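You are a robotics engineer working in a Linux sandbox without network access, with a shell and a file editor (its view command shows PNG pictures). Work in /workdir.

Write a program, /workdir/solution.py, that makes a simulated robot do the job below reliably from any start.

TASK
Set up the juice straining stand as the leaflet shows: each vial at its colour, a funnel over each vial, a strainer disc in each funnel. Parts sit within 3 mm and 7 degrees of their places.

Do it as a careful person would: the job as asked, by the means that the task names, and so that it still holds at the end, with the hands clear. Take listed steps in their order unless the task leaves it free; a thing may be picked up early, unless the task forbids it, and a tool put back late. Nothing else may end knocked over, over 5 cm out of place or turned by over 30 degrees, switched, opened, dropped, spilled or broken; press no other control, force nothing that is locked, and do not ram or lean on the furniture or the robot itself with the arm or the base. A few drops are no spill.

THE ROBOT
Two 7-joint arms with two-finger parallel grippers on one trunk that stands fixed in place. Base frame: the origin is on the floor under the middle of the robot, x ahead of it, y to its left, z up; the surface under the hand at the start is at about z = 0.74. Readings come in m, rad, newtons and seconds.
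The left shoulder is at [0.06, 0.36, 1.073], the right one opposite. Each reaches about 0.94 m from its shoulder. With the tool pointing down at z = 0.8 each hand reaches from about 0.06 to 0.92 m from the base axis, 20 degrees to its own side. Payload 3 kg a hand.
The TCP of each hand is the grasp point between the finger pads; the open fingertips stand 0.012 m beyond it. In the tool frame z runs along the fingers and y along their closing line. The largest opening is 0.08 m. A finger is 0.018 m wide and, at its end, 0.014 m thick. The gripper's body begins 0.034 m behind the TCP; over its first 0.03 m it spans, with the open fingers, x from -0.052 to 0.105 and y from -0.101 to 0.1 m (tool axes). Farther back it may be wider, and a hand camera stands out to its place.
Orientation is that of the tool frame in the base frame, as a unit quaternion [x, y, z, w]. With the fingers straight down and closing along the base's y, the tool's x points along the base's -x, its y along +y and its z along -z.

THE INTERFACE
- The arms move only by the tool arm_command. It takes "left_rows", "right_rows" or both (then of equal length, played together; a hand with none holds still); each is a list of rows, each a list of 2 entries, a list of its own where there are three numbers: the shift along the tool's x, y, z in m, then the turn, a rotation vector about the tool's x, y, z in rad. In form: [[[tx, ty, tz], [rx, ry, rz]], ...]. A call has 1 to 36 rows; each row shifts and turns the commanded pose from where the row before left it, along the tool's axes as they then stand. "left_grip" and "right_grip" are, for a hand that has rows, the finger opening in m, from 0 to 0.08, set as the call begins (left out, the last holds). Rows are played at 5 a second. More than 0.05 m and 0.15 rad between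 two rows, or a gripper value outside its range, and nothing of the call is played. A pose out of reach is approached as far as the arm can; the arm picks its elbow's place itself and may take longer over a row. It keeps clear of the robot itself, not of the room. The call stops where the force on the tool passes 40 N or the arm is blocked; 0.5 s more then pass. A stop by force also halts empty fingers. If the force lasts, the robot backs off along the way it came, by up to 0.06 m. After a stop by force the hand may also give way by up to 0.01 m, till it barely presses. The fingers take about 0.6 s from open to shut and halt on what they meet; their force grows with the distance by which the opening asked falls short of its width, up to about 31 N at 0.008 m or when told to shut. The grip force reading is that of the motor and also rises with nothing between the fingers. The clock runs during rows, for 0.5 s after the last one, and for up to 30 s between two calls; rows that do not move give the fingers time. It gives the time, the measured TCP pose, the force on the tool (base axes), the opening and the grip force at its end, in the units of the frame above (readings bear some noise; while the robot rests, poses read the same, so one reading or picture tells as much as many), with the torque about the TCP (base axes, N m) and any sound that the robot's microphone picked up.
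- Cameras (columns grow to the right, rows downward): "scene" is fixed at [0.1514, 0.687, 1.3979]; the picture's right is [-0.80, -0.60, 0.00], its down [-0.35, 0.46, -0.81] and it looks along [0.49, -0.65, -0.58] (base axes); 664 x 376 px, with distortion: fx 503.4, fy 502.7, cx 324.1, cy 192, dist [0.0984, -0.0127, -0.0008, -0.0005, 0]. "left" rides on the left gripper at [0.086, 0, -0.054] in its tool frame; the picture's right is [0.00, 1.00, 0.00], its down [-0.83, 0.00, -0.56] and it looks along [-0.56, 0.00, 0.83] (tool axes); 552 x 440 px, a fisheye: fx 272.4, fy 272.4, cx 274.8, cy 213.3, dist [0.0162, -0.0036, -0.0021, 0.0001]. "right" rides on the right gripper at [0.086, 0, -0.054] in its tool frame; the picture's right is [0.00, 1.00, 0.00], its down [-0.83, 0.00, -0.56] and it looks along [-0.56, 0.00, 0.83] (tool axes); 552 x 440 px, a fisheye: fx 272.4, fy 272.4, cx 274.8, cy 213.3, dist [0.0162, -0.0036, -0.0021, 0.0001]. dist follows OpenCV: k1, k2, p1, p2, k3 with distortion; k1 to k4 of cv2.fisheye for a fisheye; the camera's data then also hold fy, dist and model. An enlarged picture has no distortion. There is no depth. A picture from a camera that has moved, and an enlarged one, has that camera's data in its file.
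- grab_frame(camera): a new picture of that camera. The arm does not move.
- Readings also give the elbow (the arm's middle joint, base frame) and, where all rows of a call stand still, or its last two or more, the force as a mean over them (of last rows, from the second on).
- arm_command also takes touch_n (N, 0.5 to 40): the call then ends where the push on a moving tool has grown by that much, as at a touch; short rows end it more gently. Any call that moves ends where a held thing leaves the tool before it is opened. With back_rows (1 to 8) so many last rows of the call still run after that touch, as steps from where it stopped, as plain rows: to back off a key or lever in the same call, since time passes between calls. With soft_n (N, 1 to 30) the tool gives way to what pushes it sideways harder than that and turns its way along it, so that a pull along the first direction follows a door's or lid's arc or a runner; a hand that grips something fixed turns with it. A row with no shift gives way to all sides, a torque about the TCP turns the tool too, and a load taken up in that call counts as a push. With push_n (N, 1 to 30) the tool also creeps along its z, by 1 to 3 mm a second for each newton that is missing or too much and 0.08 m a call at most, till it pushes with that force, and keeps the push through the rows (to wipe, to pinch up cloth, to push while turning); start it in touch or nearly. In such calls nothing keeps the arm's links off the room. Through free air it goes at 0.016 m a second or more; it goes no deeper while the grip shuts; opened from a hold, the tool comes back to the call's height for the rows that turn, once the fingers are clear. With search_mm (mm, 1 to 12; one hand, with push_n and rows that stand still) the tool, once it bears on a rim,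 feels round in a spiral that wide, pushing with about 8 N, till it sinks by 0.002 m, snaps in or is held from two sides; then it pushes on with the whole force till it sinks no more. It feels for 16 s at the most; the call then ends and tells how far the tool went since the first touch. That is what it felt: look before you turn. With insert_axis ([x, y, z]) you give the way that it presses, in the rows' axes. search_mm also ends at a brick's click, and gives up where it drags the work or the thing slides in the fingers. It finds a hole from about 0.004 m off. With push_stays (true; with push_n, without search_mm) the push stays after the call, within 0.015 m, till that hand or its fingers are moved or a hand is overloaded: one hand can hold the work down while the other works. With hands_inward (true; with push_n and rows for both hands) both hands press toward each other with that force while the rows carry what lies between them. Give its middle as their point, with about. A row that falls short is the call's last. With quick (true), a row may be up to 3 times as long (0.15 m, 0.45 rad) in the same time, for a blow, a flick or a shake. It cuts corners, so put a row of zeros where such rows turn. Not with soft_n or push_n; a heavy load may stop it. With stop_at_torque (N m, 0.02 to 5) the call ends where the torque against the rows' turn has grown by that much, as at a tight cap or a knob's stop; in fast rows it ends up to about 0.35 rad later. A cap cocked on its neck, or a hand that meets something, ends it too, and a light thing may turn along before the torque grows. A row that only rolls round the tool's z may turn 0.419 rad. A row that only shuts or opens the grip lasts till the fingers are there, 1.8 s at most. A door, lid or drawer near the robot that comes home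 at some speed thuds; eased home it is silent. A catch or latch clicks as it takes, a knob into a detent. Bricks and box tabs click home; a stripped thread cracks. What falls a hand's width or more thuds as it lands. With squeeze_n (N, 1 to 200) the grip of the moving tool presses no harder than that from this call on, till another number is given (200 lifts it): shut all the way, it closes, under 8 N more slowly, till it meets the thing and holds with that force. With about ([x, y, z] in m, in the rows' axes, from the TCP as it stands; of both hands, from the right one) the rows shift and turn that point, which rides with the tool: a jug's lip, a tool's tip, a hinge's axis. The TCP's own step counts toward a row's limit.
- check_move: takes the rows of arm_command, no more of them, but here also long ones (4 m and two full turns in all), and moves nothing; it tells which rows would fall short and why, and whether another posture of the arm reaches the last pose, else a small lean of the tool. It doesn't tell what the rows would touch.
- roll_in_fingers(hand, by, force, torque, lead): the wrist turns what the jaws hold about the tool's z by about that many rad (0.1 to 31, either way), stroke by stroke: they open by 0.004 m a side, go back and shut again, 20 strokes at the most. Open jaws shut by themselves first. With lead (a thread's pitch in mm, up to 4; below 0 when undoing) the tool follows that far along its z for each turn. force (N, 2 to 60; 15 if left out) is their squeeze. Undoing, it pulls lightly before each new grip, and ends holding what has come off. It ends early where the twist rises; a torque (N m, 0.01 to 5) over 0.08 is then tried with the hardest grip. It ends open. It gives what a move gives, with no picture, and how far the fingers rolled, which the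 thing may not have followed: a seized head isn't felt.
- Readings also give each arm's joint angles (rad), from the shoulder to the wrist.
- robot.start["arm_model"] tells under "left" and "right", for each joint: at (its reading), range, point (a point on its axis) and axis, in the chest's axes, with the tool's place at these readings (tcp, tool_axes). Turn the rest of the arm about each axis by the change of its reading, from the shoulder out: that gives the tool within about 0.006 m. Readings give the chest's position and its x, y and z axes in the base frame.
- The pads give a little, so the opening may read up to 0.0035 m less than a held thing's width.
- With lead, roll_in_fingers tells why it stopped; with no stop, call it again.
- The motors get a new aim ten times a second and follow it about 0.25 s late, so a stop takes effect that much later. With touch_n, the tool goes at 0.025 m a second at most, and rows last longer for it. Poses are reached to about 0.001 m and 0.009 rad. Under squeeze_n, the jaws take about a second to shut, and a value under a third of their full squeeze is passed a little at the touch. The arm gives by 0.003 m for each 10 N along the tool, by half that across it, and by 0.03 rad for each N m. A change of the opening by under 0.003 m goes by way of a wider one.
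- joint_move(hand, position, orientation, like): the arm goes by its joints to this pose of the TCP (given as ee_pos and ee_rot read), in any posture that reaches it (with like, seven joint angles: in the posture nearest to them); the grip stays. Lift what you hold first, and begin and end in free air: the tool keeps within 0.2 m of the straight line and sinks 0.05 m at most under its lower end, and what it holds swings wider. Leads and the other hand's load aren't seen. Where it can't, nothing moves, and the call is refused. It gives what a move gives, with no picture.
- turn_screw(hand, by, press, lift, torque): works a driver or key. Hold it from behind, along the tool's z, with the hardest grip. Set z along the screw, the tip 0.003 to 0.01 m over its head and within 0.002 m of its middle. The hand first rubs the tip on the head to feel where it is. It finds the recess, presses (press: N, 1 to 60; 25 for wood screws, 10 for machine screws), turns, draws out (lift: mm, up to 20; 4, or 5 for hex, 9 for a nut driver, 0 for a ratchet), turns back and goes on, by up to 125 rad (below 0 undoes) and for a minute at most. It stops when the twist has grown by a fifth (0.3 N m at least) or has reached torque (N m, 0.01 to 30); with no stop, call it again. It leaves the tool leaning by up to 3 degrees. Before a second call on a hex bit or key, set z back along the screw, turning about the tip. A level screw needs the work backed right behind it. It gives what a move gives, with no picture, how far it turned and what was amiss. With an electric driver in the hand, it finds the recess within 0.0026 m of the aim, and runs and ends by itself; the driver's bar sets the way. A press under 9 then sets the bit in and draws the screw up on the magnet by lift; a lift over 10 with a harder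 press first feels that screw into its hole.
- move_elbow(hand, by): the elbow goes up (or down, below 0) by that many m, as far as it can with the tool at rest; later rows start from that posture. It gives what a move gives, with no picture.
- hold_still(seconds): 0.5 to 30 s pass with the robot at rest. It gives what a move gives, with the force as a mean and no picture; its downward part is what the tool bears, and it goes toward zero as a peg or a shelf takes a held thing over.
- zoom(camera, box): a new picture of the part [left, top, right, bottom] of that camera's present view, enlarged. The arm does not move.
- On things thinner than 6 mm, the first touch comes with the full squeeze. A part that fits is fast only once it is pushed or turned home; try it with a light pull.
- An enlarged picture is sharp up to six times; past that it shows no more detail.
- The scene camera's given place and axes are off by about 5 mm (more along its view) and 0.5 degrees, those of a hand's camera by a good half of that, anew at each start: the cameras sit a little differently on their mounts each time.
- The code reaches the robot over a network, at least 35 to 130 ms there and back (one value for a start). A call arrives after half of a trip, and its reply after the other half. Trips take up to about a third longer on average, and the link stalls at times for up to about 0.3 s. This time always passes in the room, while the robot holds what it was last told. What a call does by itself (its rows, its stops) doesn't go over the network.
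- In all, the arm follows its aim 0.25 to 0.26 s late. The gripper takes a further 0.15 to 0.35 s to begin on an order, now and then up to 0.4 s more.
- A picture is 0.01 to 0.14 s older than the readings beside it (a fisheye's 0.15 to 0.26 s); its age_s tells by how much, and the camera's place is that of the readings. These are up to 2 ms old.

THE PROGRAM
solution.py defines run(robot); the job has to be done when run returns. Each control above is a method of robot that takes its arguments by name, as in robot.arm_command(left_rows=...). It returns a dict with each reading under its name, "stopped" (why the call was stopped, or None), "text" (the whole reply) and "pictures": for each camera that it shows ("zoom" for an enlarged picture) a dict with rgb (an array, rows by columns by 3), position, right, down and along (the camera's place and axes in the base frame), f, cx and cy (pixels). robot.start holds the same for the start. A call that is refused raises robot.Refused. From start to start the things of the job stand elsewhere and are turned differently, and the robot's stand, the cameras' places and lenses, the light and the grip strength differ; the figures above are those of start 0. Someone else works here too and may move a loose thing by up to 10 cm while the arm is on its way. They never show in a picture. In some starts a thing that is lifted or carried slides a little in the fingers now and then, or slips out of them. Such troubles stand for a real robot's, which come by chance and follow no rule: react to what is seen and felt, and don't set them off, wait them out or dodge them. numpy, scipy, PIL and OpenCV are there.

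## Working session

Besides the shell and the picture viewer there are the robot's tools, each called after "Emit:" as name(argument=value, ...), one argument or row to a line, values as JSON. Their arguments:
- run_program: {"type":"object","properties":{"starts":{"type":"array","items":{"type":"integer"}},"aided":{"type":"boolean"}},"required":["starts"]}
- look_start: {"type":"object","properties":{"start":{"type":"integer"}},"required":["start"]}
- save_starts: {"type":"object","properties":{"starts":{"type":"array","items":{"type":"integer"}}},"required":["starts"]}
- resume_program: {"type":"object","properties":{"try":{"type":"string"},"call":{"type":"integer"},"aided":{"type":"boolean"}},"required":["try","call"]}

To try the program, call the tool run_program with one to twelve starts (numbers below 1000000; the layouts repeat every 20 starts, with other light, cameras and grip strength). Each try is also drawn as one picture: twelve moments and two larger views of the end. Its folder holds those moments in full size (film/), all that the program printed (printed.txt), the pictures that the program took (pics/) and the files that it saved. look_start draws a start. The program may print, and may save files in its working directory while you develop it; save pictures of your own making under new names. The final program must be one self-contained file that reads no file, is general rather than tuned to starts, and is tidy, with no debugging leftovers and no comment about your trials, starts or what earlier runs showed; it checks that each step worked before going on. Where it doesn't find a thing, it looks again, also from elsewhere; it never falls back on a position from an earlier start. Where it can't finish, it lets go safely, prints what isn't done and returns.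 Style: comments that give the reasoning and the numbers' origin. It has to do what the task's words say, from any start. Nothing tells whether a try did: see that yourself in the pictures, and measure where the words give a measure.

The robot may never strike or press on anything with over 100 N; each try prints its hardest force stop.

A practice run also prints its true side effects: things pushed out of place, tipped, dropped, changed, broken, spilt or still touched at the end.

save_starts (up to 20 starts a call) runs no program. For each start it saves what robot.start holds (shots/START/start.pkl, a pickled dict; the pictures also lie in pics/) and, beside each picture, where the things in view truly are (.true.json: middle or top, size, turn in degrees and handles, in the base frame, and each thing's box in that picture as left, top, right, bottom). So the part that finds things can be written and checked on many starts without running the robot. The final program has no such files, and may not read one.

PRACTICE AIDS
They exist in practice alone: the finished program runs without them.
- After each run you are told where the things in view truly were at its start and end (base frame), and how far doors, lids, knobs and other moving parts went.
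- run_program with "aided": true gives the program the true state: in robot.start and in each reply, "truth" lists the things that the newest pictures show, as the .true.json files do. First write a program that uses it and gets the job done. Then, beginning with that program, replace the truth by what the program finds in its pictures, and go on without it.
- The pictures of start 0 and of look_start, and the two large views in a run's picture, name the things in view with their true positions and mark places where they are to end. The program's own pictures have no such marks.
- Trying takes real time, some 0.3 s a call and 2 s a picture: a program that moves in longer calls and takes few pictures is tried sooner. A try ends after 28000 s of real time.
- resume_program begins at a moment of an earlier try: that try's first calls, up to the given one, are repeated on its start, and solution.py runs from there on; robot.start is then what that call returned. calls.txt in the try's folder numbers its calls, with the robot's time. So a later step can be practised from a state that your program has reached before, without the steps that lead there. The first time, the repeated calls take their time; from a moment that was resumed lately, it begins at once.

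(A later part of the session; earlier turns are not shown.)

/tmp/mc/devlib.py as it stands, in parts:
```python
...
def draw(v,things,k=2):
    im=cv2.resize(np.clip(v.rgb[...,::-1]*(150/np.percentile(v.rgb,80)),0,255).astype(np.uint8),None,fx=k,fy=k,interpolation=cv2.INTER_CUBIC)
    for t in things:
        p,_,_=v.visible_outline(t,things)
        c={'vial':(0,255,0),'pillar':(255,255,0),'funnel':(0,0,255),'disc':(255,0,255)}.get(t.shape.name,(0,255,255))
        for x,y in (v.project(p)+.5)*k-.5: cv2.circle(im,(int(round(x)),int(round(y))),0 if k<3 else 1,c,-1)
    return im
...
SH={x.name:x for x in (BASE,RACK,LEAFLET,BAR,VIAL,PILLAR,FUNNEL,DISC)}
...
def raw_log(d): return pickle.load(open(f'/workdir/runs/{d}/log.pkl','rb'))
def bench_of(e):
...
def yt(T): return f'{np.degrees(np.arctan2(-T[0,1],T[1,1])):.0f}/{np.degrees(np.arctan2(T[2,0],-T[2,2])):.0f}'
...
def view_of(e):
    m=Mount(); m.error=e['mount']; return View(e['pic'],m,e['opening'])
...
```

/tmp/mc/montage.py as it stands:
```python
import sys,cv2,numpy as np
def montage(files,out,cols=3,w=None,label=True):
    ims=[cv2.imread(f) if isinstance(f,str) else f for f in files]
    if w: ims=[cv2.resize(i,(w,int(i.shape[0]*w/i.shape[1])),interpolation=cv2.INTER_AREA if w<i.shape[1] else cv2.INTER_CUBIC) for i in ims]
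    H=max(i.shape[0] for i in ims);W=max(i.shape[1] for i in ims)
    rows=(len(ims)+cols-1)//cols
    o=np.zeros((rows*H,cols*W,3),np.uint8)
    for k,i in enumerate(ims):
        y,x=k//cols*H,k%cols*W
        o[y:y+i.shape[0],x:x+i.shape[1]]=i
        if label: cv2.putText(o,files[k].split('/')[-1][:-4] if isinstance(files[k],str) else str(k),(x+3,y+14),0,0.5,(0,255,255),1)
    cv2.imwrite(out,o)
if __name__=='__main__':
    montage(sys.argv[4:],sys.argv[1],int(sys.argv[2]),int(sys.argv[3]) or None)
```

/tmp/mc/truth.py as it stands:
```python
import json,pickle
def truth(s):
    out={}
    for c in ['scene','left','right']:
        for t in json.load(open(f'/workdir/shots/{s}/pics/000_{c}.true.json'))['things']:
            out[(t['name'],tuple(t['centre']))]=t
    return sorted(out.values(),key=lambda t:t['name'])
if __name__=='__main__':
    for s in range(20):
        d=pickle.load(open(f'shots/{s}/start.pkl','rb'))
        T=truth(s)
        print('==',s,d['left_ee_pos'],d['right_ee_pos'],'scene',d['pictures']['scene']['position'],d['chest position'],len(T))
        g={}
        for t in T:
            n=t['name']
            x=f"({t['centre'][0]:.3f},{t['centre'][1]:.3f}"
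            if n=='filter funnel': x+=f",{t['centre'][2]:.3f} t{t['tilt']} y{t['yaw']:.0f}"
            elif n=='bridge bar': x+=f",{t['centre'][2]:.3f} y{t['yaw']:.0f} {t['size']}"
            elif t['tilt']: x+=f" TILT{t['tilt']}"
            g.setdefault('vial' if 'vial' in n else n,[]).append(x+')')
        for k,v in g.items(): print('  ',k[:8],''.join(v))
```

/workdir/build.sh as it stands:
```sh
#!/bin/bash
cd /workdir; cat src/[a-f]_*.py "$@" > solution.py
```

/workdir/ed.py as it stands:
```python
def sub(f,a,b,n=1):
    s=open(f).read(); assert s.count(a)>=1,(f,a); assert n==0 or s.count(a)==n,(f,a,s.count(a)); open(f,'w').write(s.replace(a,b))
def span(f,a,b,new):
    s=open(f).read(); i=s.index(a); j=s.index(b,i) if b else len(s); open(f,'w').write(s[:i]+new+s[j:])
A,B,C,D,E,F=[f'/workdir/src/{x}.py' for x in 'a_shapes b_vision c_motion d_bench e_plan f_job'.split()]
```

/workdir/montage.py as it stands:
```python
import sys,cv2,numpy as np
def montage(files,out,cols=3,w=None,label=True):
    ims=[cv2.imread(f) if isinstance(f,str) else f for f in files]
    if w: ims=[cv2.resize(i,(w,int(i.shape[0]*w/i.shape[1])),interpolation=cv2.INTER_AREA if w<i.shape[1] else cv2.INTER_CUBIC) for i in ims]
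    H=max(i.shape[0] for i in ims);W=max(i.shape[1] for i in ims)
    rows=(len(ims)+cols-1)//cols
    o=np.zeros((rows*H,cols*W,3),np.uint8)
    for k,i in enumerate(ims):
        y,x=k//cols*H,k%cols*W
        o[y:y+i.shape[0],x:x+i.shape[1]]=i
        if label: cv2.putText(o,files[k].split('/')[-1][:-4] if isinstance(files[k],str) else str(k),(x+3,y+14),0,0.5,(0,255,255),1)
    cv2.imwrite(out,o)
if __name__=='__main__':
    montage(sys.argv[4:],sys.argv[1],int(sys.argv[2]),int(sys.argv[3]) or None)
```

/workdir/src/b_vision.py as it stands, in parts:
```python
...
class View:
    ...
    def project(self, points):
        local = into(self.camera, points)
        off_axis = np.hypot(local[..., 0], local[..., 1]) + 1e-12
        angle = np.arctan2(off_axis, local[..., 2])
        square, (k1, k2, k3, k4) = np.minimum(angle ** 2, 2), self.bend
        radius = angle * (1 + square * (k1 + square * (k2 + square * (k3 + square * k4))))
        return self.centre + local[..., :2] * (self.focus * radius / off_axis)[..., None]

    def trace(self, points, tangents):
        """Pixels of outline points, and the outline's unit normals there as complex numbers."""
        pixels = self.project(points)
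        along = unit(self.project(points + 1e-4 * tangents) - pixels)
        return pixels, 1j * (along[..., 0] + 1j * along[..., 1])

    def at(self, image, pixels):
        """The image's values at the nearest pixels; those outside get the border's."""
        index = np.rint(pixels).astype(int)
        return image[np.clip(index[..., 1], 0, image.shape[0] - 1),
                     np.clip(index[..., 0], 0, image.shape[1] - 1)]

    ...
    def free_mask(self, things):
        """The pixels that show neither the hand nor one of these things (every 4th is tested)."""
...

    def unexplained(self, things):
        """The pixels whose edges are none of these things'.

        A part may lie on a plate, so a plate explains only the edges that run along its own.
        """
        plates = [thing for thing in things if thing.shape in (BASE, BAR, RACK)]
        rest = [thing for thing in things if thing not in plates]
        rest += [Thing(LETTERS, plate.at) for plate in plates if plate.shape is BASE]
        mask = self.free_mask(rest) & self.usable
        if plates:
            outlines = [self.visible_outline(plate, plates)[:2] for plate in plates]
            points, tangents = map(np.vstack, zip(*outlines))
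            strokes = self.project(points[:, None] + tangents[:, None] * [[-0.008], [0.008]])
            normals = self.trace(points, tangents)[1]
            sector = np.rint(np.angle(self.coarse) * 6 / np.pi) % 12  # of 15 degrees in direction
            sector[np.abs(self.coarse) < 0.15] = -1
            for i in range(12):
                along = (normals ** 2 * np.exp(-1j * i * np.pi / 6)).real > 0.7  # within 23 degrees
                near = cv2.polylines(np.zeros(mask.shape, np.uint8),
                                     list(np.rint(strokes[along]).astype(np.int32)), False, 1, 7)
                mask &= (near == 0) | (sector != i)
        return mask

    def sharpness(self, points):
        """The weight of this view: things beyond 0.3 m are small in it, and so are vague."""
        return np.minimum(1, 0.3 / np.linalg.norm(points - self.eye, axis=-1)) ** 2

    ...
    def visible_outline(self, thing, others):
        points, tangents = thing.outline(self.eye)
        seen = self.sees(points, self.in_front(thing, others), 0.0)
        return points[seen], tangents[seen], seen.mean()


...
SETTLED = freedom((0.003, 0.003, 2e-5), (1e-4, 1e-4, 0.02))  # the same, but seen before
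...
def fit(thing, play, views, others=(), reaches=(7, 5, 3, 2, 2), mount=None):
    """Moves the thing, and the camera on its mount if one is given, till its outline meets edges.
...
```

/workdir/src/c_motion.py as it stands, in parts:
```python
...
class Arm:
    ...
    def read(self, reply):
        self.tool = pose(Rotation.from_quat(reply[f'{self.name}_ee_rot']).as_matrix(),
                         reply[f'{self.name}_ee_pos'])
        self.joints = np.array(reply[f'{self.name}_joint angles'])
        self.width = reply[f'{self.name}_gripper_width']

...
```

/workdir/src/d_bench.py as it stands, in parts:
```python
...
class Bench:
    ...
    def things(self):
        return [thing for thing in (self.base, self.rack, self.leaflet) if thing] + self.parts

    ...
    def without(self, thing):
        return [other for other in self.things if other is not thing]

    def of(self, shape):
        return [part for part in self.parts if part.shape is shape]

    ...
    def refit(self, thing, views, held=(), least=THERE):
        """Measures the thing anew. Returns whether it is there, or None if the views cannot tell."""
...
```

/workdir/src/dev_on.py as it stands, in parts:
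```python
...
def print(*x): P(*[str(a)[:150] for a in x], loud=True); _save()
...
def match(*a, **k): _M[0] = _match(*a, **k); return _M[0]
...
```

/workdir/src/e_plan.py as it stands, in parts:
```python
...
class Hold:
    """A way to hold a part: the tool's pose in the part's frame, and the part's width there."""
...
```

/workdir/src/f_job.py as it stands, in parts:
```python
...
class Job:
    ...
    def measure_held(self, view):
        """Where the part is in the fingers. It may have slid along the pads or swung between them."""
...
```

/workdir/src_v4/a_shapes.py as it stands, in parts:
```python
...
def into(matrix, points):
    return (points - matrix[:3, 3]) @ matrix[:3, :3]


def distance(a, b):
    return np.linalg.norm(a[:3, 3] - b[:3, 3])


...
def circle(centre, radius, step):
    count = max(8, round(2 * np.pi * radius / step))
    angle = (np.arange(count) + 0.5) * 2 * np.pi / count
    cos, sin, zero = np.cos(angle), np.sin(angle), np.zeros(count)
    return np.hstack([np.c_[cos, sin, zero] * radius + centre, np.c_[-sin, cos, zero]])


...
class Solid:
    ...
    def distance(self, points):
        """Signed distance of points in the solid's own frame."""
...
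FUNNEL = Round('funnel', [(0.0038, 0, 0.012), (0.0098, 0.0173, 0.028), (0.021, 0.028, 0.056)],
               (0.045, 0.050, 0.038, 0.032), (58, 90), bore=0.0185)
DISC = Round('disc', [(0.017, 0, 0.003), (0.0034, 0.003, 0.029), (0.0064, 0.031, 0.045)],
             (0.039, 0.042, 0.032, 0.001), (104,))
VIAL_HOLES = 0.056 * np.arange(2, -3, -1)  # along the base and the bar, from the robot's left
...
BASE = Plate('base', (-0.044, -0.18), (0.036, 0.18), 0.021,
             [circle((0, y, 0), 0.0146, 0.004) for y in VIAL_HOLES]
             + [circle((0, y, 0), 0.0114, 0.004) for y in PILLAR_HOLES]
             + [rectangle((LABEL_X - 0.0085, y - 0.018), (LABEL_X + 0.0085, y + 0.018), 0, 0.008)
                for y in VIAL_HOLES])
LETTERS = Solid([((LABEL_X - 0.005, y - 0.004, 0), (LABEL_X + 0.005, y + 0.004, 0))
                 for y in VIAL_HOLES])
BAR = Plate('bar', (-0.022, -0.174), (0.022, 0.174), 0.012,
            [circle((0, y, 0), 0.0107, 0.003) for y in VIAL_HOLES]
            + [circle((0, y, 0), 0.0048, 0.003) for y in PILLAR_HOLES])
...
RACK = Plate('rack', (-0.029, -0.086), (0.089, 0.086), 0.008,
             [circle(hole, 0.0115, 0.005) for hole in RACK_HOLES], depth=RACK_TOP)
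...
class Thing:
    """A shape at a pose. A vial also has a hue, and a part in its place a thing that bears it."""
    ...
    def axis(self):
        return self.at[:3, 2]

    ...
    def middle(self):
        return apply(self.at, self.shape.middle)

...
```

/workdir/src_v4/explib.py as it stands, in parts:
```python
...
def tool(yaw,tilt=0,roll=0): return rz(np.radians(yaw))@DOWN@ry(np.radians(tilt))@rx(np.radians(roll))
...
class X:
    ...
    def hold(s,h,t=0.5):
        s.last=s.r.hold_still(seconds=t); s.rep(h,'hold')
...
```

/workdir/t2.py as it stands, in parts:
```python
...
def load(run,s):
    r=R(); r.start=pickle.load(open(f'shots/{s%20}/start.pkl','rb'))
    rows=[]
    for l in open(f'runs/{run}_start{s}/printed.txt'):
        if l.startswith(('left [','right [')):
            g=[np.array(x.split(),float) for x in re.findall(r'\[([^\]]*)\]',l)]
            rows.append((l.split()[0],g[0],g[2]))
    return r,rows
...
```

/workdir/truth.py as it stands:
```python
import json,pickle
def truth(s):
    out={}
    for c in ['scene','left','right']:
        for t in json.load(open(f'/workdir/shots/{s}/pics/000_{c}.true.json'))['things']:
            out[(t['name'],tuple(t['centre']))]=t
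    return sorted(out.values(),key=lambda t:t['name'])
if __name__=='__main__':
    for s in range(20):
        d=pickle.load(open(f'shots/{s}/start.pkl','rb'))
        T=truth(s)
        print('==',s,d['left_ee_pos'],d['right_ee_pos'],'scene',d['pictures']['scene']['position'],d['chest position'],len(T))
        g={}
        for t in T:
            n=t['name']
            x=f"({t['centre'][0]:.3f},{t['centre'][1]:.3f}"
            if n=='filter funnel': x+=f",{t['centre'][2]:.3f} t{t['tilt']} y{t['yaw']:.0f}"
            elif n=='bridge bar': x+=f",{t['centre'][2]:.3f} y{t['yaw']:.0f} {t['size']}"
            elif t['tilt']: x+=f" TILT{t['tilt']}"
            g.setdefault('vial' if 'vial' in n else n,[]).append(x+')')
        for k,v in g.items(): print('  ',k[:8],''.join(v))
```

```bash
cd /workdir; export OMP_NUM_THREADS=1 OPENBLAS_NUM_THREADS=1; ./build.sh; cat > tr16.py <<'EOF'
TR={81:(410,0,[(408,56),(408,0),(409,-113),(407,-57)],[(408,111),(409,55),(408,-1),(408,-57)]),
80:(710,50,[(708,50),(708,161),(708,-7),(708,105)],[(707,104),(707,161),(707,50),(708,-8)]),
82:(560,100,[(559,155),(559,99),(559,210),(559,43)],[(558,211),(558,43),(559,-13),(558,154)]),
85:(560,50,[(558,-7),(558,163),(558,-63),(557,107)],[(559,49),(558,163),(558,-7),(557,107)]),
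86:(560,50,[(558,106),(558,49),(559,-6),(559,-62)],[(557,106),(559,-62),(558,48),(558,161)]),
88:(560,50,[(558,-5),(559,107),(558,164),(558,-62)],[(558,106),(557,50),(558,-5),(558,163)]),
89:(610,50,[(608,107),(609,-62),(608,51),(608,-6)],[(609,164),(608,-7),(609,-62),(608,108)]),
92:(610,50,[(608,104),(608,48),(608,-8),(609,-64)],[(609,-63),(607,-7),(608,48),(609,160)]),
94:(510,100,[(509,212),(509,-13),(508,43),(509,155),(509,99)],[(510,213),(509,156),(508,44),(510,98)]),
95:(660,100,[(658,211),(659,43),(659,155),(659,99)],[(657,154),(659,43),(660,-11),(659,211)]),
96:(610,100,[(609,156),(608,42),(608,212),(607,99)],[(609,157),(607,42),(607,-14),(607,212)]),
97:(560,50,[(559,104),(560,49),(559,160),(559,-7)],[(560,105),(559,50),(558,-62),(560,160)])}
EOF
cat > t43.py <<'EOF'
from devlib import *
from tr16 import TR
import re
out=[]
for s,(x0,y0,Fs,Ds) in TR.items():
    d=f'016_start{s}'; L=raw_log(d); txt=open(f'runs/{d}/dbg.txt').read()
    for m in re.finditer(r'centre sc .*? moved \((.*?)\) base.*\n(?:.*refit.*\n)*.*placed (disc|funnel) .* view (\d+)',txt):
        i=int(m.group(3)); mv=np.array(m.group(1).split(),float); B=bench_of(L[i]); p=B.parts[-1]
        T=[t for t in (Ds if m.group(2)=='disc' else Fs) if abs(t[1]-p.middle[1]*1e3)<10]
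        if T: out.append((s,m.group(2),np.array(T[0])-(x0-1,y0),mv,L[i-2],L[i-1],L[i],L[-2:]))
pickle.dump(out,open('/tmp/cent.pkl','wb')); print(len(out))
EOF
python t43.py; cat > t44.py <<'EOF'
from devlib import *
out=pickle.load(open('/tmp/cent.pkl','rb'))
def meas(e,views,p0):
    B=bench_of(e); p=B.parts[-1]; B.refit(B.base,views); B.refit(p,views); return into(B.base.at,p.middle)[:2]*1e3
for kind in ('funnel','disc'):
    R=[]
    for s,k,tr,mv,ea,ec,ep,last in out:
        if k!=kind: continue
        va,vc,vp=map(view_of,(ea,ec,ep)); hole=min(VIAL_HOLES*1e3,key=lambda h:abs(h-tr[1]))
        if not ec['held']: continue
        B=bench_of(ec); B.refit(B.base,[vc]); inhand=Thing(SH[k],vc.tool@np.linalg.inv(ec['held'][0][1]))
        foot=inhand.at[:3,3]; z=(foot[2]-B.parts[-1].at[2,3])*1e3
        Ba=bench_of(ea); Ba.refit(Ba.base,[va]); B0=bench_of(ea)
        R.append(np.r_[tr-(0,hole), tr-mv[:2]-(0,hole), meas(ec,[vc],0)+mv[:2]-tr, into(B.base.at,foot)[:2]*1e3+mv[:2]-tr, into(B0.base.at,foot)[:2]*1e3+mv[:2]-tr, meas(ep,[vp],0)-tr, meas(ep,[view_of(e) for e in last],0)-tr,z])
    R=np.array(R); print(kind,len(R))
    for j,n in enumerate(['final','before centring','centre view','inhand','inhand, old base','post view','inspect']): print(f'  {n:18s}',R[:,2*j:2*j+2].mean(0).round(2),R[:,2*j:2*j+2].std(0).round(2))
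    print('  z',R[:,-1].mean(),R[:,-1].std())
EOF
python t44.py
```

```text
97
funnel 49
  final              [-0.59 -0.61] [0.64 0.97]
  before centring    [-0.52 -0.41] [1.05 1.16]
  centre view        [0.42 0.61] [0.66 0.88]
  inhand             [0.24 0.47] [0.73 0.83]
  inhand, old base   [0.33 0.43] [1.02 0.98]
  post view          [0.19 0.51] [0.76 0.93]
  inspect            [-0.11  0.44] [0.3  0.36]
  z 0.5468060395566113 0.3082465763198614
disc 48
  final              [-0.75 -0.58] [0.92 1.11]
  before centring    [-0.46 -0.32] [1.11 1.52]
  centre view        [0.56 0.31] [0.91 1.01]
  inhand             [0.29 0.27] [0.82 0.87]
  inhand, old base   [0.42 0.2 ] [1.06 0.99]
  post view          [-0.07  0.7 ] [0.59 0.86]
  inspect            [-0.31  0.56] [0.35 0.39]
  z 0.6414446845628626 0.739992110258666
```

```bash
cd /workdir; export OMP_NUM_THREADS=1 OPENBLAS_NUM_THREADS=1; cat > t45.py <<'EOF'
from devlib import *
out=pickle.load(open('/tmp/cent.pkl','rb')); SB={}
def fitted(t,views,others,play=SETTLED):
    t=Thing(t.shape,t.at); fit(t,play,views,others); return t
for s in {o[0] for o in out}:
    L=raw_log(f'016_start{s}'); B=bench_of(L[-1]); V=[view_of(e) for e in L[:12]]
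    SB[s]={'left':fitted(B.base,V[2:7],[]),'right':fitted(B.base,V[7:12],[])}
for kind in ('funnel','disc'):
    R=[];S=[]
    for s,k,tr,mv,ea,ec,ep,last in out:
        if k!=kind or not ec['held']: continue
        va,vc,vp=map(view_of,(ea,ec,ep)); VL=[view_of(e) for e in last]
        BL=bench_of(last[-1]); B=bench_of(ec); p=B.parts[-1]; bl=fitted(BL.base,VL,BL.without(BL.base))
        q=min(BL.of(p.shape),key=lambda t:distance(t.at,p.at)); ql=fitted(q,VL,BL.without(q)); bearer_l=fitted(q.bearer,VL,BL.without(q.bearer))
        tr=into(bl.at,ql.middle)[:2]*1e3; rel=(ql.middle-bearer_l.middle)[:2]*1e3; mv=mv[:2]
        pc=fitted(p,[vc],B.without(p)); bc=fitted(p.bearer,[vc],B.without(p.bearer)); foot=(vc.tool@np.linalg.inv(ec['held'][0][1]))[:3,3]
        Ba=bench_of(ea); br=min(Ba.of(p.bearer.shape),key=lambda t:distance(t.at,p.bearer.at)); ba=fitted(br,[va],Ba.without(br)+[Thing(p.shape,va.tool@np.linalg.inv(ec['held'][0][1]))])
        sb=SB[s][ec['arm']]
        R.append(np.r_[into(sb.at,foot)[:2]*1e3+mv-tr, into(sb.at,pc.middle)[:2]*1e3+mv-tr,(pc.middle-bc.middle)[:2]*1e3+mv-rel,(foot-bc.middle)[:2]*1e3+mv-rel,(foot-ba.middle)[:2]*1e3+mv-rel, tr-(0,min(VIAL_HOLES*1e3,key=lambda h:abs(h-tr[1]))), rel-(0,min(VIAL_HOLES*1e3,key=lambda h:abs(h-rel[1]))),into(bl.at,bearer_l.middle)[:2]*1e3*(1,kind=='funnel')]); S.append(s)
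    R=np.array(R); S=np.array(S); print(kind,len(R)); W=R-np.array([R[S==s].mean(0) for s in S])
    for j,n in enumerate(['inhand/survey base','centre/survey base','centre/bearer','inhand/bearer','inhand/aim bearer','FINAL in base','FINAL in bearer','bearer in base']): print(f'  {n:18s}',R[:,2*j:2*j+2].mean(0).round(2),R[:,2*j:2*j+2].std(0).round(2),'within run',W[:,2*j:2*j+2].std(0).round(2))
    print(np.sort(np.hypot(R[:,10],R[:,11]))[-8:].round(1))
EOF
python t45.py
```

```text
funnel 49
  inhand/survey base [ 0.08 -0.08] [0.8  0.95] within run [0.57 0.69]
  centre/survey base [0.26 0.06] [0.75 1.04] within run [0.5  0.68]
  centre/bearer      [0.33 0.2 ] [0.79 0.76] within run [0.61 0.7 ]
  inhand/bearer      [0.15 0.06] [0.98 0.79] within run [0.8  0.68]
  inhand/aim bearer  [ 0.22 -0.05] [0.79 0.88] within run [0.62 0.77]
  FINAL in base      [-0.64 -0.21] [0.61 0.93] within run [0.45 0.54]
  FINAL in bearer    [-0.19 -0.05] [0.67 0.62] within run [0.45 0.54]
  bearer in base     [-0.45 -0.16] [0.49 0.62] within run [0. 0.]
[1.8 1.8 1.9 2.  2.1 2.1 2.1 2.5]
disc 48
  inhand/survey base [ 0.72 -0.43] [0.98 0.91] within run [0.68 0.69]
  centre/survey base [ 0.98 -0.33] [0.99 0.97] within run [0.8  0.73]
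  centre/bearer      [ 0.72 -0.15] [0.75 0.75] within run [0.54 0.56]
  inhand/bearer      [ 0.45 -0.26] [0.99 0.88] within run [0.66 0.57]
  inhand/aim bearer  [ 0.57 -0.24] [0.93 0.83] within run [0.82 0.59]
  FINAL in base      [-1.04 -0.04] [0.85 1.16] within run [0.66 0.87]
  FINAL in bearer    [-0.41  0.13] [0.62 0.63] within run [0.47 0.54]
  bearer in base     [-0.63  0.  ] [0.58 0.  ] within run [0.42 0.  ]
[2.5 2.5 2.5 2.6 2.7 2.9 2.9 3. ]
```

```bash
cd /workdir; grep -v "^      \|suspects\|found;\|push?\|aside?\|centre sc" runs/016_start81/dbg.txt | awk '$1>725 && $1<960' | grep -v "feel\|held" | cut -c1-150; echo; grep -v "^      \|suspects\|found;\|push?\|aside?\|centre sc" runs/016_start96/dbg.txt | awk '$1>370 && $1<435' | cut -c1-170; cat runs/016_*/dbg.txt | grep "feel" | sed 's/.* w [0-9.]* //' | sort | uniq -c; cat runs/016_*/dbg.txt | grep -c spiral
```

```text
 750.1   spiral 
 751.7 Taking stock: there is no free way for the disc.
 784.3 placed disc (-0.4 -0.0 -0.0) view 86
 801.8 refit leaflet [ 0.568 -0.042  0.743] lean 60 hd 168 (3.0 -2.5 -0.0) sc 0.91 sh 0.18 True [87, 88, 89] 
 801.8 plan disc [0.268 0.06  0.762] lean 0 hd 68 right gap 12 90/0>89/0 to [0.408 0.055 0.839] draw (0.0 0.0 0.0) 7s
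 810.8 refit vial [0.41  0.114 0.779] lean 0 hd 69 (0.7 1.9 -0.0) sc 0.82 sh 0.59 True [90] placed
 819.7 refit funnel [0.407 0.056 0.836] lean 0 hd 69 (-1.4 1.6 0.0) sc 0.79 sh 0.77 True [91] placed
 830.5 refit disc [0.408 0.058 0.862] lean 0 hd 69 (0.8 1.5 0.0) sc 0.49 sh 0.18 True [92] placed
 837.4 refit disc [0.408 0.054 0.862] lean 0 hd 69 (-0.2 -2.6 -0.0) sc 0.52 sh 0.31 True [93] placed
 837.4 placed disc (0.6 -1.1 0.0) view 93
 837.4 plan disc [ 0.327 -0.395  0.762] lean 0 hd 29 right gap 12 30/30>30/30 to [ 0.407 -0.001  0.839] draw (0.0 0.0 0.0) 10s
 891.2   spiral 
 892.8 refit funnel [0.407 0.001 0.836] lean 0 hd 68 (0.6 2.0 -0.0) sc 0.84 sh 0.21 True [97] placed
 892.8 Taking stock: there is no free way for the disc.
 926.1 placed disc (0.1 -0.9 0.0) view 100
 952.1 plan disc [ 0.268 -0.002  0.762] lean 0 hd 67 right gap 12 90/0>90/0 to [0.407 0.001 0.839] draw (0.0 0.0 0.0) 8s
 957.1 refit vial [0.409 0.001 0.779] lean 0 hd 66 (1.6 1.5 0.0) sc 0.77 sh 0.60 True [104] placed

 402.2 plan funnel [ 0.649 -0.375  0.761] lean 90 hd -92 right gap 12 88/-10>180/22 to [ 0.655 -0.382  0.743] draw (0.0 0.0 2.0) 25s
 408.0 refit disc [ 0.558 -0.321  0.763] lean 0 hd 82 (-1.7 1.9 0.0) sc 0.78 sh 0.96 True [47] 
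 408.0 refit disc [ 0.492 -0.372  0.762] lean 0 hd 49 (-2.5 1.9 0.0) sc 0.76 sh 1.00 True [47] 
 408.0 refit funnel [ 0.608 -0.217  0.778] lean 0 hd -6 (-0.8 2.5 0.0) sc 0.73 sh 0.75 True [47] 
 408.0 refit funnel [ 0.649 -0.375  0.761] lean 89 hd -91 (-0.6 0.2 0.0) sc 0.27 sh 1.00 True [47] 
 412.1   feel 6 (0.8 0.4 -0.8) 5mr F [-0.8, -0.1, -0.5] w 0.0537 
 419.8   held view 48 sc 0.88 slip (0.9 0.6 -1.2) [ 0.1 -1.1  0.4] w 0.0414
 421.8   feel 4 (-0.4 0.3 0.0) 6mr F [0.3, 0.6, 0.6] w 0.0414 
 427.6   feel 3 (-0.7 0.5 10.4) 4mr F [-0.6, 0.0, -0.2] w 0.0414 the force on the tool changed by as much as 
 430.8 refit funnel [ 0.679 -0.382  0.758] lean 58 hd -0 (0.0 0.0 0.0) sc 0.25 sh 1.00 False [49] 
 430.8 Taking stock: the funnel did not stay in its place.
    469 
    260 the force on the tool changed by as much as 
5
```

```bash
cd /workdir; awk '($1>700 && $1<753) || ($1>860 && $1<894)' runs/016_start81/dbg.txt | cut -c1-150; grep -B4 -A3 spiral runs/016_start8[0256]/dbg.txt runs/016_start9*/dbg.txt | cut -d/ -f2- | cut -c1-150 | head -40
```

```text
 709.0   feel 6 (-1.5 -1.0 -4.2) 4mr F [0.0, -0.3, -0.4] w 0.0251 
 716.3   held view 79 sc 0.58 slip (4.0 -0.1 12.7) [ 0.1 -9.2  0.1] w 0.0122
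 719.1   held view 80 sc 0.71 slip (10.0 -0.1 -0.6) [-0.3 -4.  -0.4] w 0.0122
 724.1   held view 81 sc 0.62 slip (0.2 0.1 -0.3) [-0.7 -0.9 -0.7] w 0.0122
 726.5   feel 4 (-0.6 -1.2 0.4) 2mr F [0.2, 0.2, -1.1] w 0.0122 
 731.6   feel 3 (0.5 -0.2 30.1) 8mr F [1.1, 0.6, 1.1] w 0.0122 the force on the tool changed by as much as 
 733.0   feel 6 (0.1 -0.1 30.2) 8mr F [1.6, -0.7, 0.5] w 0.0122 the force on the tool changed by as much as 
 750.1   spiral 
 751.7   held view 82 sc 0.68 slip (4.0 0.6 -5.9) [1.2 3.2 1.3] w 0.0122
 751.7 Taking stock: there is no free way for the disc.
 862.1   held view 95 sc 0.61 slip (3.0 -0.0 12.0) [ 0.6 -6.6  0.4] w 0.0118
 864.9   held view 96 sc 0.65 slip (5.5 0.1 -4.3) [-0.6  2.  -0.5] w 0.0118
 867.5   feel 4 (1.8 -1.0 -0.0) 7mr F [-0.1, -0.4, 0.2] w 0.0118 
 872.8   feel 3 (0.1 -0.1 28.0) 6mr F [0.5, 0.1, 1.9] w 0.0118 the force on the tool changed by as much as 
 874.1   feel 6 (0.3 0.4 27.6) 6mr F [0.9, -0.3, 0.5] w 0.0118 the force on the tool changed by as much as 
 891.2   spiral 
 892.8   held view 97 sc 0.68 slip (9.9 0.6 -2.6) [-0.3 -3.  -0.2] w 0.0119
 892.8 refit funnel [0.407 0.001 0.836] lean 0 hd 68 (0.6 2.0 -0.0) sc 0.84 sh 0.21 True [97] placed
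 892.8 Taking stock: there is no free way for the disc.
016_start82/dbg.txt- 495.2   held view 58 sc 0.88 slip (0.0 0.0 -0.0) [0.  0.1 0. ] w 0.0412
016_start82/dbg.txt- 497.6   feel 4 (0.4 -0.1 0.4) 4mr F [-0.3, -0.3, 0.2] w 0.0412 
016_start82/dbg.txt- 505.8   feel 3 (-1.1 -0.5 9.5) 4mr F [-0.2, 0.8, 1.8] w 0.0412 the force on the tool changed by as much as 
016_start82/dbg.txt- 507.3   feel 6 (0.2 0.3 9.6) 3mr F [-1.5, -0.1, 2.9] w 0.0412 the force on the tool changed by as much as 
016_start82/dbg.txt: 524.2   spiral 
016_start82/dbg.txt- 526.4   held view 59 sc 0.87 slip (-1.2 0.0 1.3) [0.  6.9 0. ] w 0.0412
016_start82/dbg.txt- 528.9   held view 60 sc 0.85 slip (0.1 0.0 -0.1) [ 0.  -0.6  0. ] w 0.0412
016_start82/dbg.txt- 531.4   feel 4 (-0.1 -0.9 0.2) 6mr F [0.2, 0.0, 0.2] w 0.0412 
--
016_start85/dbg.txt- 339.5   held view 38 sc 0.81 slip (0.2 0.6 -0.1) [ 0.1 -0.9 -0. ] w 0.0271
016_start85/dbg.txt- 341.8   feel 4 (1.1 1.7 2.9) 7mr F [-0.2, -0.2, 1.2] w 0.0271 
016_start85/dbg.txt- 347.1   feel 3 (1.0 -0.0 16.6) 11mr F [-2.9, -1.0, 0.0] w 0.0271 the force on the tool changed by as much as 
016_start85/dbg.txt- 348.4   feel 6 (0.6 1.1 16.6) 7mr F [-0.7, -0.9, 1.4] w 0.0271 the force on the tool changed by as much as 
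016_start85/dbg.txt: 351.5   spiral stopped in row 5 (left hand): it sank and bears again, or is held from two sides; the commanded pose is now the me
016_start85/dbg.txt- 355.5   centre sc 0.73 sh 0.70 part-seat (0.8 0.1 0.0) in base (0.8 0.1 -13.0) moved (-0.3 0.0 0.7) base [0.5596 0.0506 0.7609]
016_start85/dbg.txt- 358.5 placed vial (1.0 1.3 -0.0) view 40
016_start85/dbg.txt- 358.5 plan pillar [0.46  0.305 0.786] lean 0 hd -145 left gap 12 -90/0>-90/-0 to [ 0.559 -0.108  0.748] draw (0.0 0.0 0.0) 1s
```

```bash
cd /workdir; export OMP_NUM_THREADS=1 OPENBLAS_NUM_THREADS=1; grep "plan disc" runs/016_start81/dbg.txt | cut -c1-140; cat > t46.py <<'EOF'
from devlib import *
L=raw_log('016_start81'); ims=[]
for i in (79,80,81,95,96,97):
    v=view_of(L[i]); a=Thing(DISC,v.tool@np.linalg.inv(L[i]['held'][0][1])); b=Thing(DISC,v.tool@np.linalg.inv(L[i+1]['held'][0][1])); print(i,yt(v.tool),match(a,[v]),match(b,[v]))
    k=3; im=draw(v,[b],k)
    for x,y in (v.project(v.visible_outline(a,[])[0])+.5)*k-.5: cv2.circle(im,(int(x),int(y)),1,(0,255,0),-1)
    x,y=(v.project(a.middle)*k).astype(int); ims.append(im[max(0,y-250):y+250,x-250:x+250][...,::-1].copy()[...,::-1])
montage(ims,'view/a.png',3,400)
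EOF
python t46.py
```

```text
 651.5 plan disc [ 0.35  -0.231  0.763] lean 0 hd 1 right gap 9 15/10>15/10 to [0.409 0.111 0.839] draw (0.0 0.0 0.0) 12s
 690.5 plan disc [ 0.305 -0.31   0.762] lean 0 hd 84 right gap 12 30/30>30/30 to [0.407 0.056 0.839] draw (0.0 0.0 0.0) 18s
 801.8 plan disc [0.268 0.06  0.762] lean 0 hd 68 right gap 12 90/0>89/0 to [0.408 0.055 0.839] draw (0.0 0.0 0.0) 7s
 837.4 plan disc [ 0.327 -0.395  0.762] lean 0 hd 29 right gap 12 30/30>30/30 to [ 0.407 -0.001  0.839] draw (0.0 0.0 0.0) 10s
 952.1 plan disc [ 0.268 -0.002  0.762] lean 0 hd 67 right gap 12 90/0>90/0 to [0.407 0.001 0.839] draw (0.0 0.0 0.0) 8s
 992.7 plan disc [ 0.244 -0.307  0.763] lean 0 hd -14 left gap 12 -15/0>-15/0 to [ 0.407 -0.058  0.839] draw (0.0 0.0 0.0) 15s
1041.5 plan disc [ 0.27  -0.4    0.762] lean 0 hd 0 right gap 12 0/38>-0/38 to [ 0.409 -0.113  0.84 ] draw (0.0 0.0 0.0) 10s
79 59/30 (np.float64(0.3283359706912814), np.float64(0.6785714285714286)) (np.float64(0.577302750618), np.float64(0.8181818181818182))
80 59/39 (np.float64(0.25981989796759863), np.float64(0.8181818181818182)) (np.float64(0.7069242894146717), np.float64(0.8888888888888888))
81 -30/43 (np.float64(0.43313007447965546), np.float64(0.8888888888888888)) (np.float64(0.6208073683010741), np.float64(0.8658536585365854))
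95 29/30 (np.float64(0.3241244487573755), np.float64(0.6929824561403509)) (np.float64(0.6137652074662222), np.float64(0.8235294117647058))
96 29/37 (np.float64(0.5150529113131448), np.float64(0.8235294117647058)) (np.float64(0.6462221159003496), np.float64(0.8461538461538461))
97 29/35 (np.float64(0.3118208755087212), np.float64(0.8461538461538461)) (np.float64(0.682156787490571), np.float64(0.9175257731958762))
```

View /workdir/view/a.png

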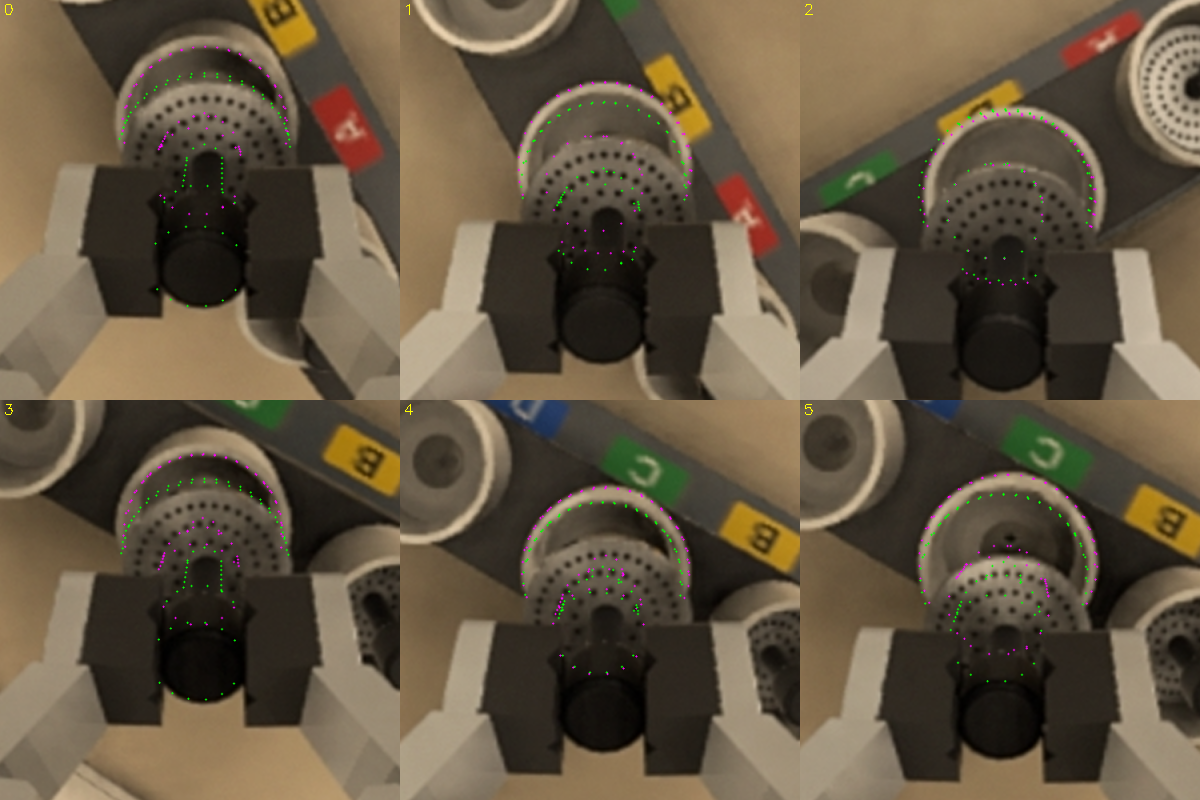

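```bash
cd /workdir; export OMP_NUM_THREADS=1 OPENBLAS_NUM_THREADS=1; cat > e9.py <<'EOF'
from ed import *
span(B,'    def unexplained(self, things):','    def sharpness','''    def off_outlines(self, things):
        """The pixels but those whose edges run along these things' outlines, within 3 px."""
        mask = self.usable.copy()
        if things:
            outlines = [self.visible_outline(thing, things)[:2] for thing in things]
            points, tangents = map(np.vstack, zip(*outlines))
            half = 0.008 if isinstance(things[0].shape, Plate) else 0.002  # to the next point
            strokes = np.rint(self.project(points[:, None] + tangents[:, None] * [[-half], [half]]))
            normals = self.trace(points, tangents)[1]
            sector = np.rint(np.angle(self.coarse) * 6 / np.pi) % 12  # of 15 degrees in direction
            sector[np.abs(self.coarse) < 0.15] = -1
            for i in range(12):
                along = (normals ** 2 * np.exp(-1j * i * np.pi / 6)).real > 0.7  # within 23 degrees
                near = cv2.polylines(np.zeros(mask.shape, np.uint8),
                                     list(strokes[along].astype(np.int32)), False, 1, 7)
                mask &= (near == 0) | (sector != i)
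        return mask

    def unexplained(self, things):
        """The pixels whose edges are none of these things'.

        A part may lie on a plate, so a plate explains only the edges that run along its own.
        """
        plates = [thing for thing in things if thing.shape in (BASE, BAR, RACK)]
        rest = [thing for thing in things if thing not in plates]
        rest += [Thing(LETTERS, plate.at) for plate in plates if plate.shape is BASE]
        return self.free_mask(rest) & self.off_outlines(plates)

    def ignoring(self, thing):
        """A copy without the edges of a thing in the background."""
        view = copy(self)
        view.fine = self.fine * self.off_outlines([thing])
        return view

''')
EOF
python e9.py; ./build.sh; cat > t47.py <<'EOF'
from devlib import *
import re
class J: pass
def run(v,sh,local):
    j=J(); j.hold=Hold(Thing(sh),local,0)
    try: Job.measure_held(j,v)
    except Trouble: return None,0
    return j.hold.part,match(j.hold.part,[v])[0]
for d in sys.argv[1:]:
    L=raw_log(d); o=[]
    for m in re.finditer(r'held view (\d+) sc ([\d.]+)',open(f'runs/{d}/dbg.txt').read()):
        i=int(m.group(1)); e=L[i]; n,local=e['held'][0]; sh=SH[n]; v=view_of(e); B=bench_of(e); prior=Thing(sh,v.tool@np.linalg.inv(local))
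        if not L[min(i+1,len(L)-1)]['held']: continue
        old=Thing(sh,v.tool@np.linalg.inv(L[i+1]['held'][0][1]))
        be={DISC:min(B.of(FUNNEL),key=lambda f:distance(f.at,prior.at)),FUNNEL:B.of(BAR)[0]}.get(sh,B.base)
        B.refit(be,[v],[prior]); new,sc=run(v.ignoring(be),sh,local)
        dd=distance(new.at,old.at)*1e3 if new else 99
        o.append(f'{n[0]}{sc-float(m.group(2)):+.2f}'+(f'[v{i} sc{sc:.2f} d{dd:.1f} a{np.degrees(np.arccos(min(1,new.axis@old.axis))):.1f} prior {distance(new.at,prior.at)*1e3:.1f}]' if dd>.7 and new else '' if new else '[NONE]'))
    print(d,' '.join(o),flush=True)
EOF
(python t47.py 016_start81 016_start82 016_start85 016_start96 > /tmp/a.txt &  python t47.py 016_start80 016_start86 016_start97 015_start65 > /tmp/b.txt; wait); cat /tmp/a.txt /tmp/b.txt
```

```text
Traceback (most recent call last):
  File "/workdir/t47.py", line 15, in <module>
    be={DISC:min(B.of(FUNNEL),key=lambda f:distance(f.at,prior.at)),FUNNEL:B.of(BAR)[0]}.get(sh,B.base)
                                                                           ~~~~~~~~~^^^
IndexError: list index out of range
Traceback (most recent call last):
  File "/workdir/t47.py", line 15, in <module>
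    be={DISC:min(B.of(FUNNEL),key=lambda f:distance(f.at,prior.at)),FUNNEL:B.of(BAR)[0]}.get(sh,B.base)
                                                                           ~~~~~~~~~^^^
IndexError: list index out of range
```

```bash
cd /workdir; export OMP_NUM_THREADS=1 OPENBLAS_NUM_THREADS=1; sed -i 's/^        be=.*/        be=B.base if prior.middle[2]<.83 or sh not in (DISC,FUNNEL) or not B.placed(BAR) else B.of(BAR)[0] if sh is FUNNEL else min(B.of(FUNNEL),key=lambda f:distance(f.at,prior.at))/' t47.py
(python t47.py 016_start81 016_start82 016_start85 016_start96 > /tmp/a.txt &  python t47.py 016_start80 016_start86 016_start97 015_start65 > /tmp/b.txt; wait); cat /tmp/a.txt /tmp/b.txt
```

```text
016_start81 v-0.00 v-0.00 v-0.02 v-0.12 v-0.18 p-0.03 p-0.21 b-0.04 f-0.06 f-0.06 f-0.04 f-0.05 f-0.02 d-0.00 d-0.07[v79 sc0.51 d12.2 a10.8 prior 15.4] d-0.20[v80 sc0.51 d10.2 a13.0 prior 8.4] d-0.12[v81 sc0.50 d9.8 a0.8 prior 10.5] d-0.15[v82 sc0.53 d16.1 a4.5 prior 11.8] d-0.00 d+0.00 d-0.01 d-0.11[v95 sc0.50 d9.5 a5.6 prior 1.9] d-0.14[v96 sc0.51 d24.3 a28.7 prior 20.8] d-0.05[v97 sc0.63 d17.2 a1.5 prior 12.5] d+0.00 d-0.01 d-0.04[v109 sc0.66 d0.7 a0.6 prior 0.7] d-0.13[v113 sc0.52 d5.1 a2.6 prior 4.8]
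016_start82 v-0.00 v-0.03 v-0.00 v+0.00 v-0.03 p-0.01 p-0.01 b-0.01 f+0.01 f-0.06[v58 sc0.82 d7.2 a7.6 prior 7.3] f-0.06[v59 sc0.81 d0.8 a0.9 prior 5.8] f-0.01[v60 sc0.84 d6.2 a6.5 prior 6.7] f-0.05 f-0.04 f-0.07 f-0.05 d-0.02 d-0.03[v112 sc0.68 d2.2 a2.0 prior 1.3] d-0.02 d-0.02 d-0.02
016_start85 v-0.06[v20 sc0.75 d1.0 a4.3 prior 1.5] v-0.08 v-0.01 v-0.10 v-0.01 p-0.01 p-0.03 b-0.04 b-0.04 f-0.07 f-0.04 f-0.05 f-0.02 f-0.08 d-0.04[v75 sc0.60 d1.6 a1.3 prior 8.0] d-0.02 d-0.02 d-0.01 d-0.02
016_start96 v+0.00 v-0.01 v-0.02 v-0.05 v-0.04 p+0.01 p-0.01 b-0.03 f+0.00 f-0.02 f-0.06 f-0.10 f-0.06 d-0.01[v77 sc0.68 d1.8 a0.4 prior 0.4] d-0.01 d-0.01 d-0.01 d-0.01
016_start80 v-0.02 v-0.00 v-0.01 v-0.04 v-0.07 p-0.01 p-0.02 b-0.01 f-0.00 f-0.02 f-0.08 f-0.06 f-0.09 d-0.01 d-0.02 d-0.00 d-0.02 d-0.00
016_start86 v-0.00 v-0.00 v-0.03 v-0.01 v-0.00 p+0.00 p+0.00 b-0.04 f+0.00 f-0.04 f-0.04 f-0.06 f+0.00 d-0.02 d-0.01 d-0.01 d-0.00 d-0.02
016_start97 v-0.00 v-0.00 v-0.00 v-0.03 v-0.06 p-0.09 p-0.01 b-0.05 f-0.02 f-0.02 f-0.06 f-0.10 f-0.02 d-0.01 d-0.02 d-0.01 d-0.00 d-0.01Traceback (most recent call last):
  File "/workdir/t47.py", line 14, in <module>
    old=Thing(sh,v.tool@np.linalg.inv(L[i+1]['held'][0][1]))
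                                      ~^^^^^
IndexError: list index out of range
```

```bash
cd /workdir; export OMP_NUM_THREADS=1 OPENBLAS_NUM_THREADS=1; python - <<'EOF'
import re,glob,numpy as np
n=0
for f in sorted(glob.glob('runs/01[3-6]_*/dbg.txt')):
    L=open(f).read().split('\n'); plan=''
    for i,l in enumerate(L):
        if ' plan ' in l and 'no plan' not in l: plan=l
        m=re.search(r'held view (\d+) sc ([\d.]+) slip \((.*?)\) \[(.*?)\]',l)
        if m:
            n+=1; s=np.array(m.group(3).split(),float); a=np.array(m.group(4).split(),float)
            if np.linalg.norm(s)>3.5 or abs(a[1])>3.5:
                nxt=[x for x in L[i+1:i+8] if re.search('held view|placed (v|p|b|f|d)|Taking|spiral',x)]
                print(f[5:16],plan.split()[2],re.search(r'\S+>\S+',plan).group(0),'v',m.group(1),m.group(2),s,a[1],'->',nxt[0][7:20] if nxt else '')
print(n)
EOF
```

```text
013_start46 vial 90/-0>90/0 v 28 0.86 [ 0.3 -0.  14.7] -1.1 -> placed vial (
013_start54 vial -75/-0>-75/-0 v 55 0.56 [-4.8  0.4  0.1] 40.4 ->   held view 5
013_start54 vial -75/-0>-75/-0 v 56 0.72 [ 2.2  0.  -2.8] 18.1 -> 
015_start64 vial -45/-0>-45/0 v 27 0.78 [ 1.1  0.2 12.4] -0.3 -> placed vial (
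015_start64 funnel -90/-0>-75/-0 v 108 0.69 [ 0.9 -0.1  4.5] -0.3 -> placed funnel
015_start64 disc -15/0>-15/-0 v 116 0.73 [ 0.9 -0.2  9.2] -2.7 -> placed disc (
015_start65 vial 98/-30>-180/60 v 20 0.65 [-0.3  0.1  6.5] 16.2 -> Taking stock:
015_start65 vial -8/-10>-0/56 v 28 0.78 [-1.8  0.  -1.2] 6.6 -> Taking stock:
015_start68 vial 90/-0>75/-0 v 17 0.67 [-2.7  0.3 14.6] -0.1 ->   spiral 
015_start68 vial 90/-0>75/-0 v 18 0.67 [-3.7  0.7 -0.4] 9.7 ->   held view 1
015_start69 vial 90/45>135/-45 v 50 0.84 [3.1 0.3 2.4] -1.0 -> placed vial (
015_start69 disc -0/-0>-0/0 v 124 0.54 [-3.5 -0.2  3. ] 2.8 ->   spiral stop
016_start81 disc 30/30>30/30 v 79 0.58 [ 4.  -0.1 12.7] -9.2 ->   held view 8
016_start81 disc 30/30>30/30 v 80 0.71 [10.  -0.1 -0.6] -4.0 ->   held view 8
016_start81 disc 30/30>30/30 v 82 0.68 [ 4.   0.6 -5.9] 3.2 -> Taking stock:
016_start81 disc 30/30>30/30 v 83 0.54 [-6.3  0.3 -8.2] -4.9 ->   held view 8
016_start81 disc 30/30>30/30 v 84 0.60 [-4.7  0.3 -0.8] 7.7 ->   held view 8
016_start81 disc 30/30>30/30 v 85 0.68 [-3.1 -0.1  1.9] 1.6 -> placed disc (
016_start81 disc 30/30>30/30 v 95 0.61 [ 3. -0. 12.] -6.6 ->   held view 9
016_start81 disc 30/30>30/30 v 96 0.65 [ 5.5  0.1 -4.3] 2.0 ->   spiral 
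016_start81 disc 30/30>30/30 v 97 0.68 [ 9.9  0.6 -2.6] -3.0 -> Taking stock:
016_start81 disc 30/30>30/30 v 98 0.68 [-10.8   0.1  -9. ] -3.5 ->   held view 9
016_start81 disc 30/30>30/30 v 99 0.76 [-5.6 -0.2  2. ] 4.4 -> placed disc (
016_start82 funnel 85/-0>165/59 v 57 0.85 [ 1.9  0.5 -1.5] -8.4 ->   held view 5
016_start82 funnel 85/-0>165/59 v 59 0.87 [-1.2  0.   1.3] 6.9 ->   held view 6
016_start82 funnel 76/60>0/-30 v 83 0.63 [21.6  0.4 16.1] -29.3 -> Taking stock:
016_start85 disc -75/-0>-60/-0 v 75 0.64 [0.7 0.4 6.7] 0.6 -> placed disc (
016_start97 disc 150/-0>150/-0 v 88 0.69 [-3.5  0.3  2.5] 2.0 -> placed disc (
581
```

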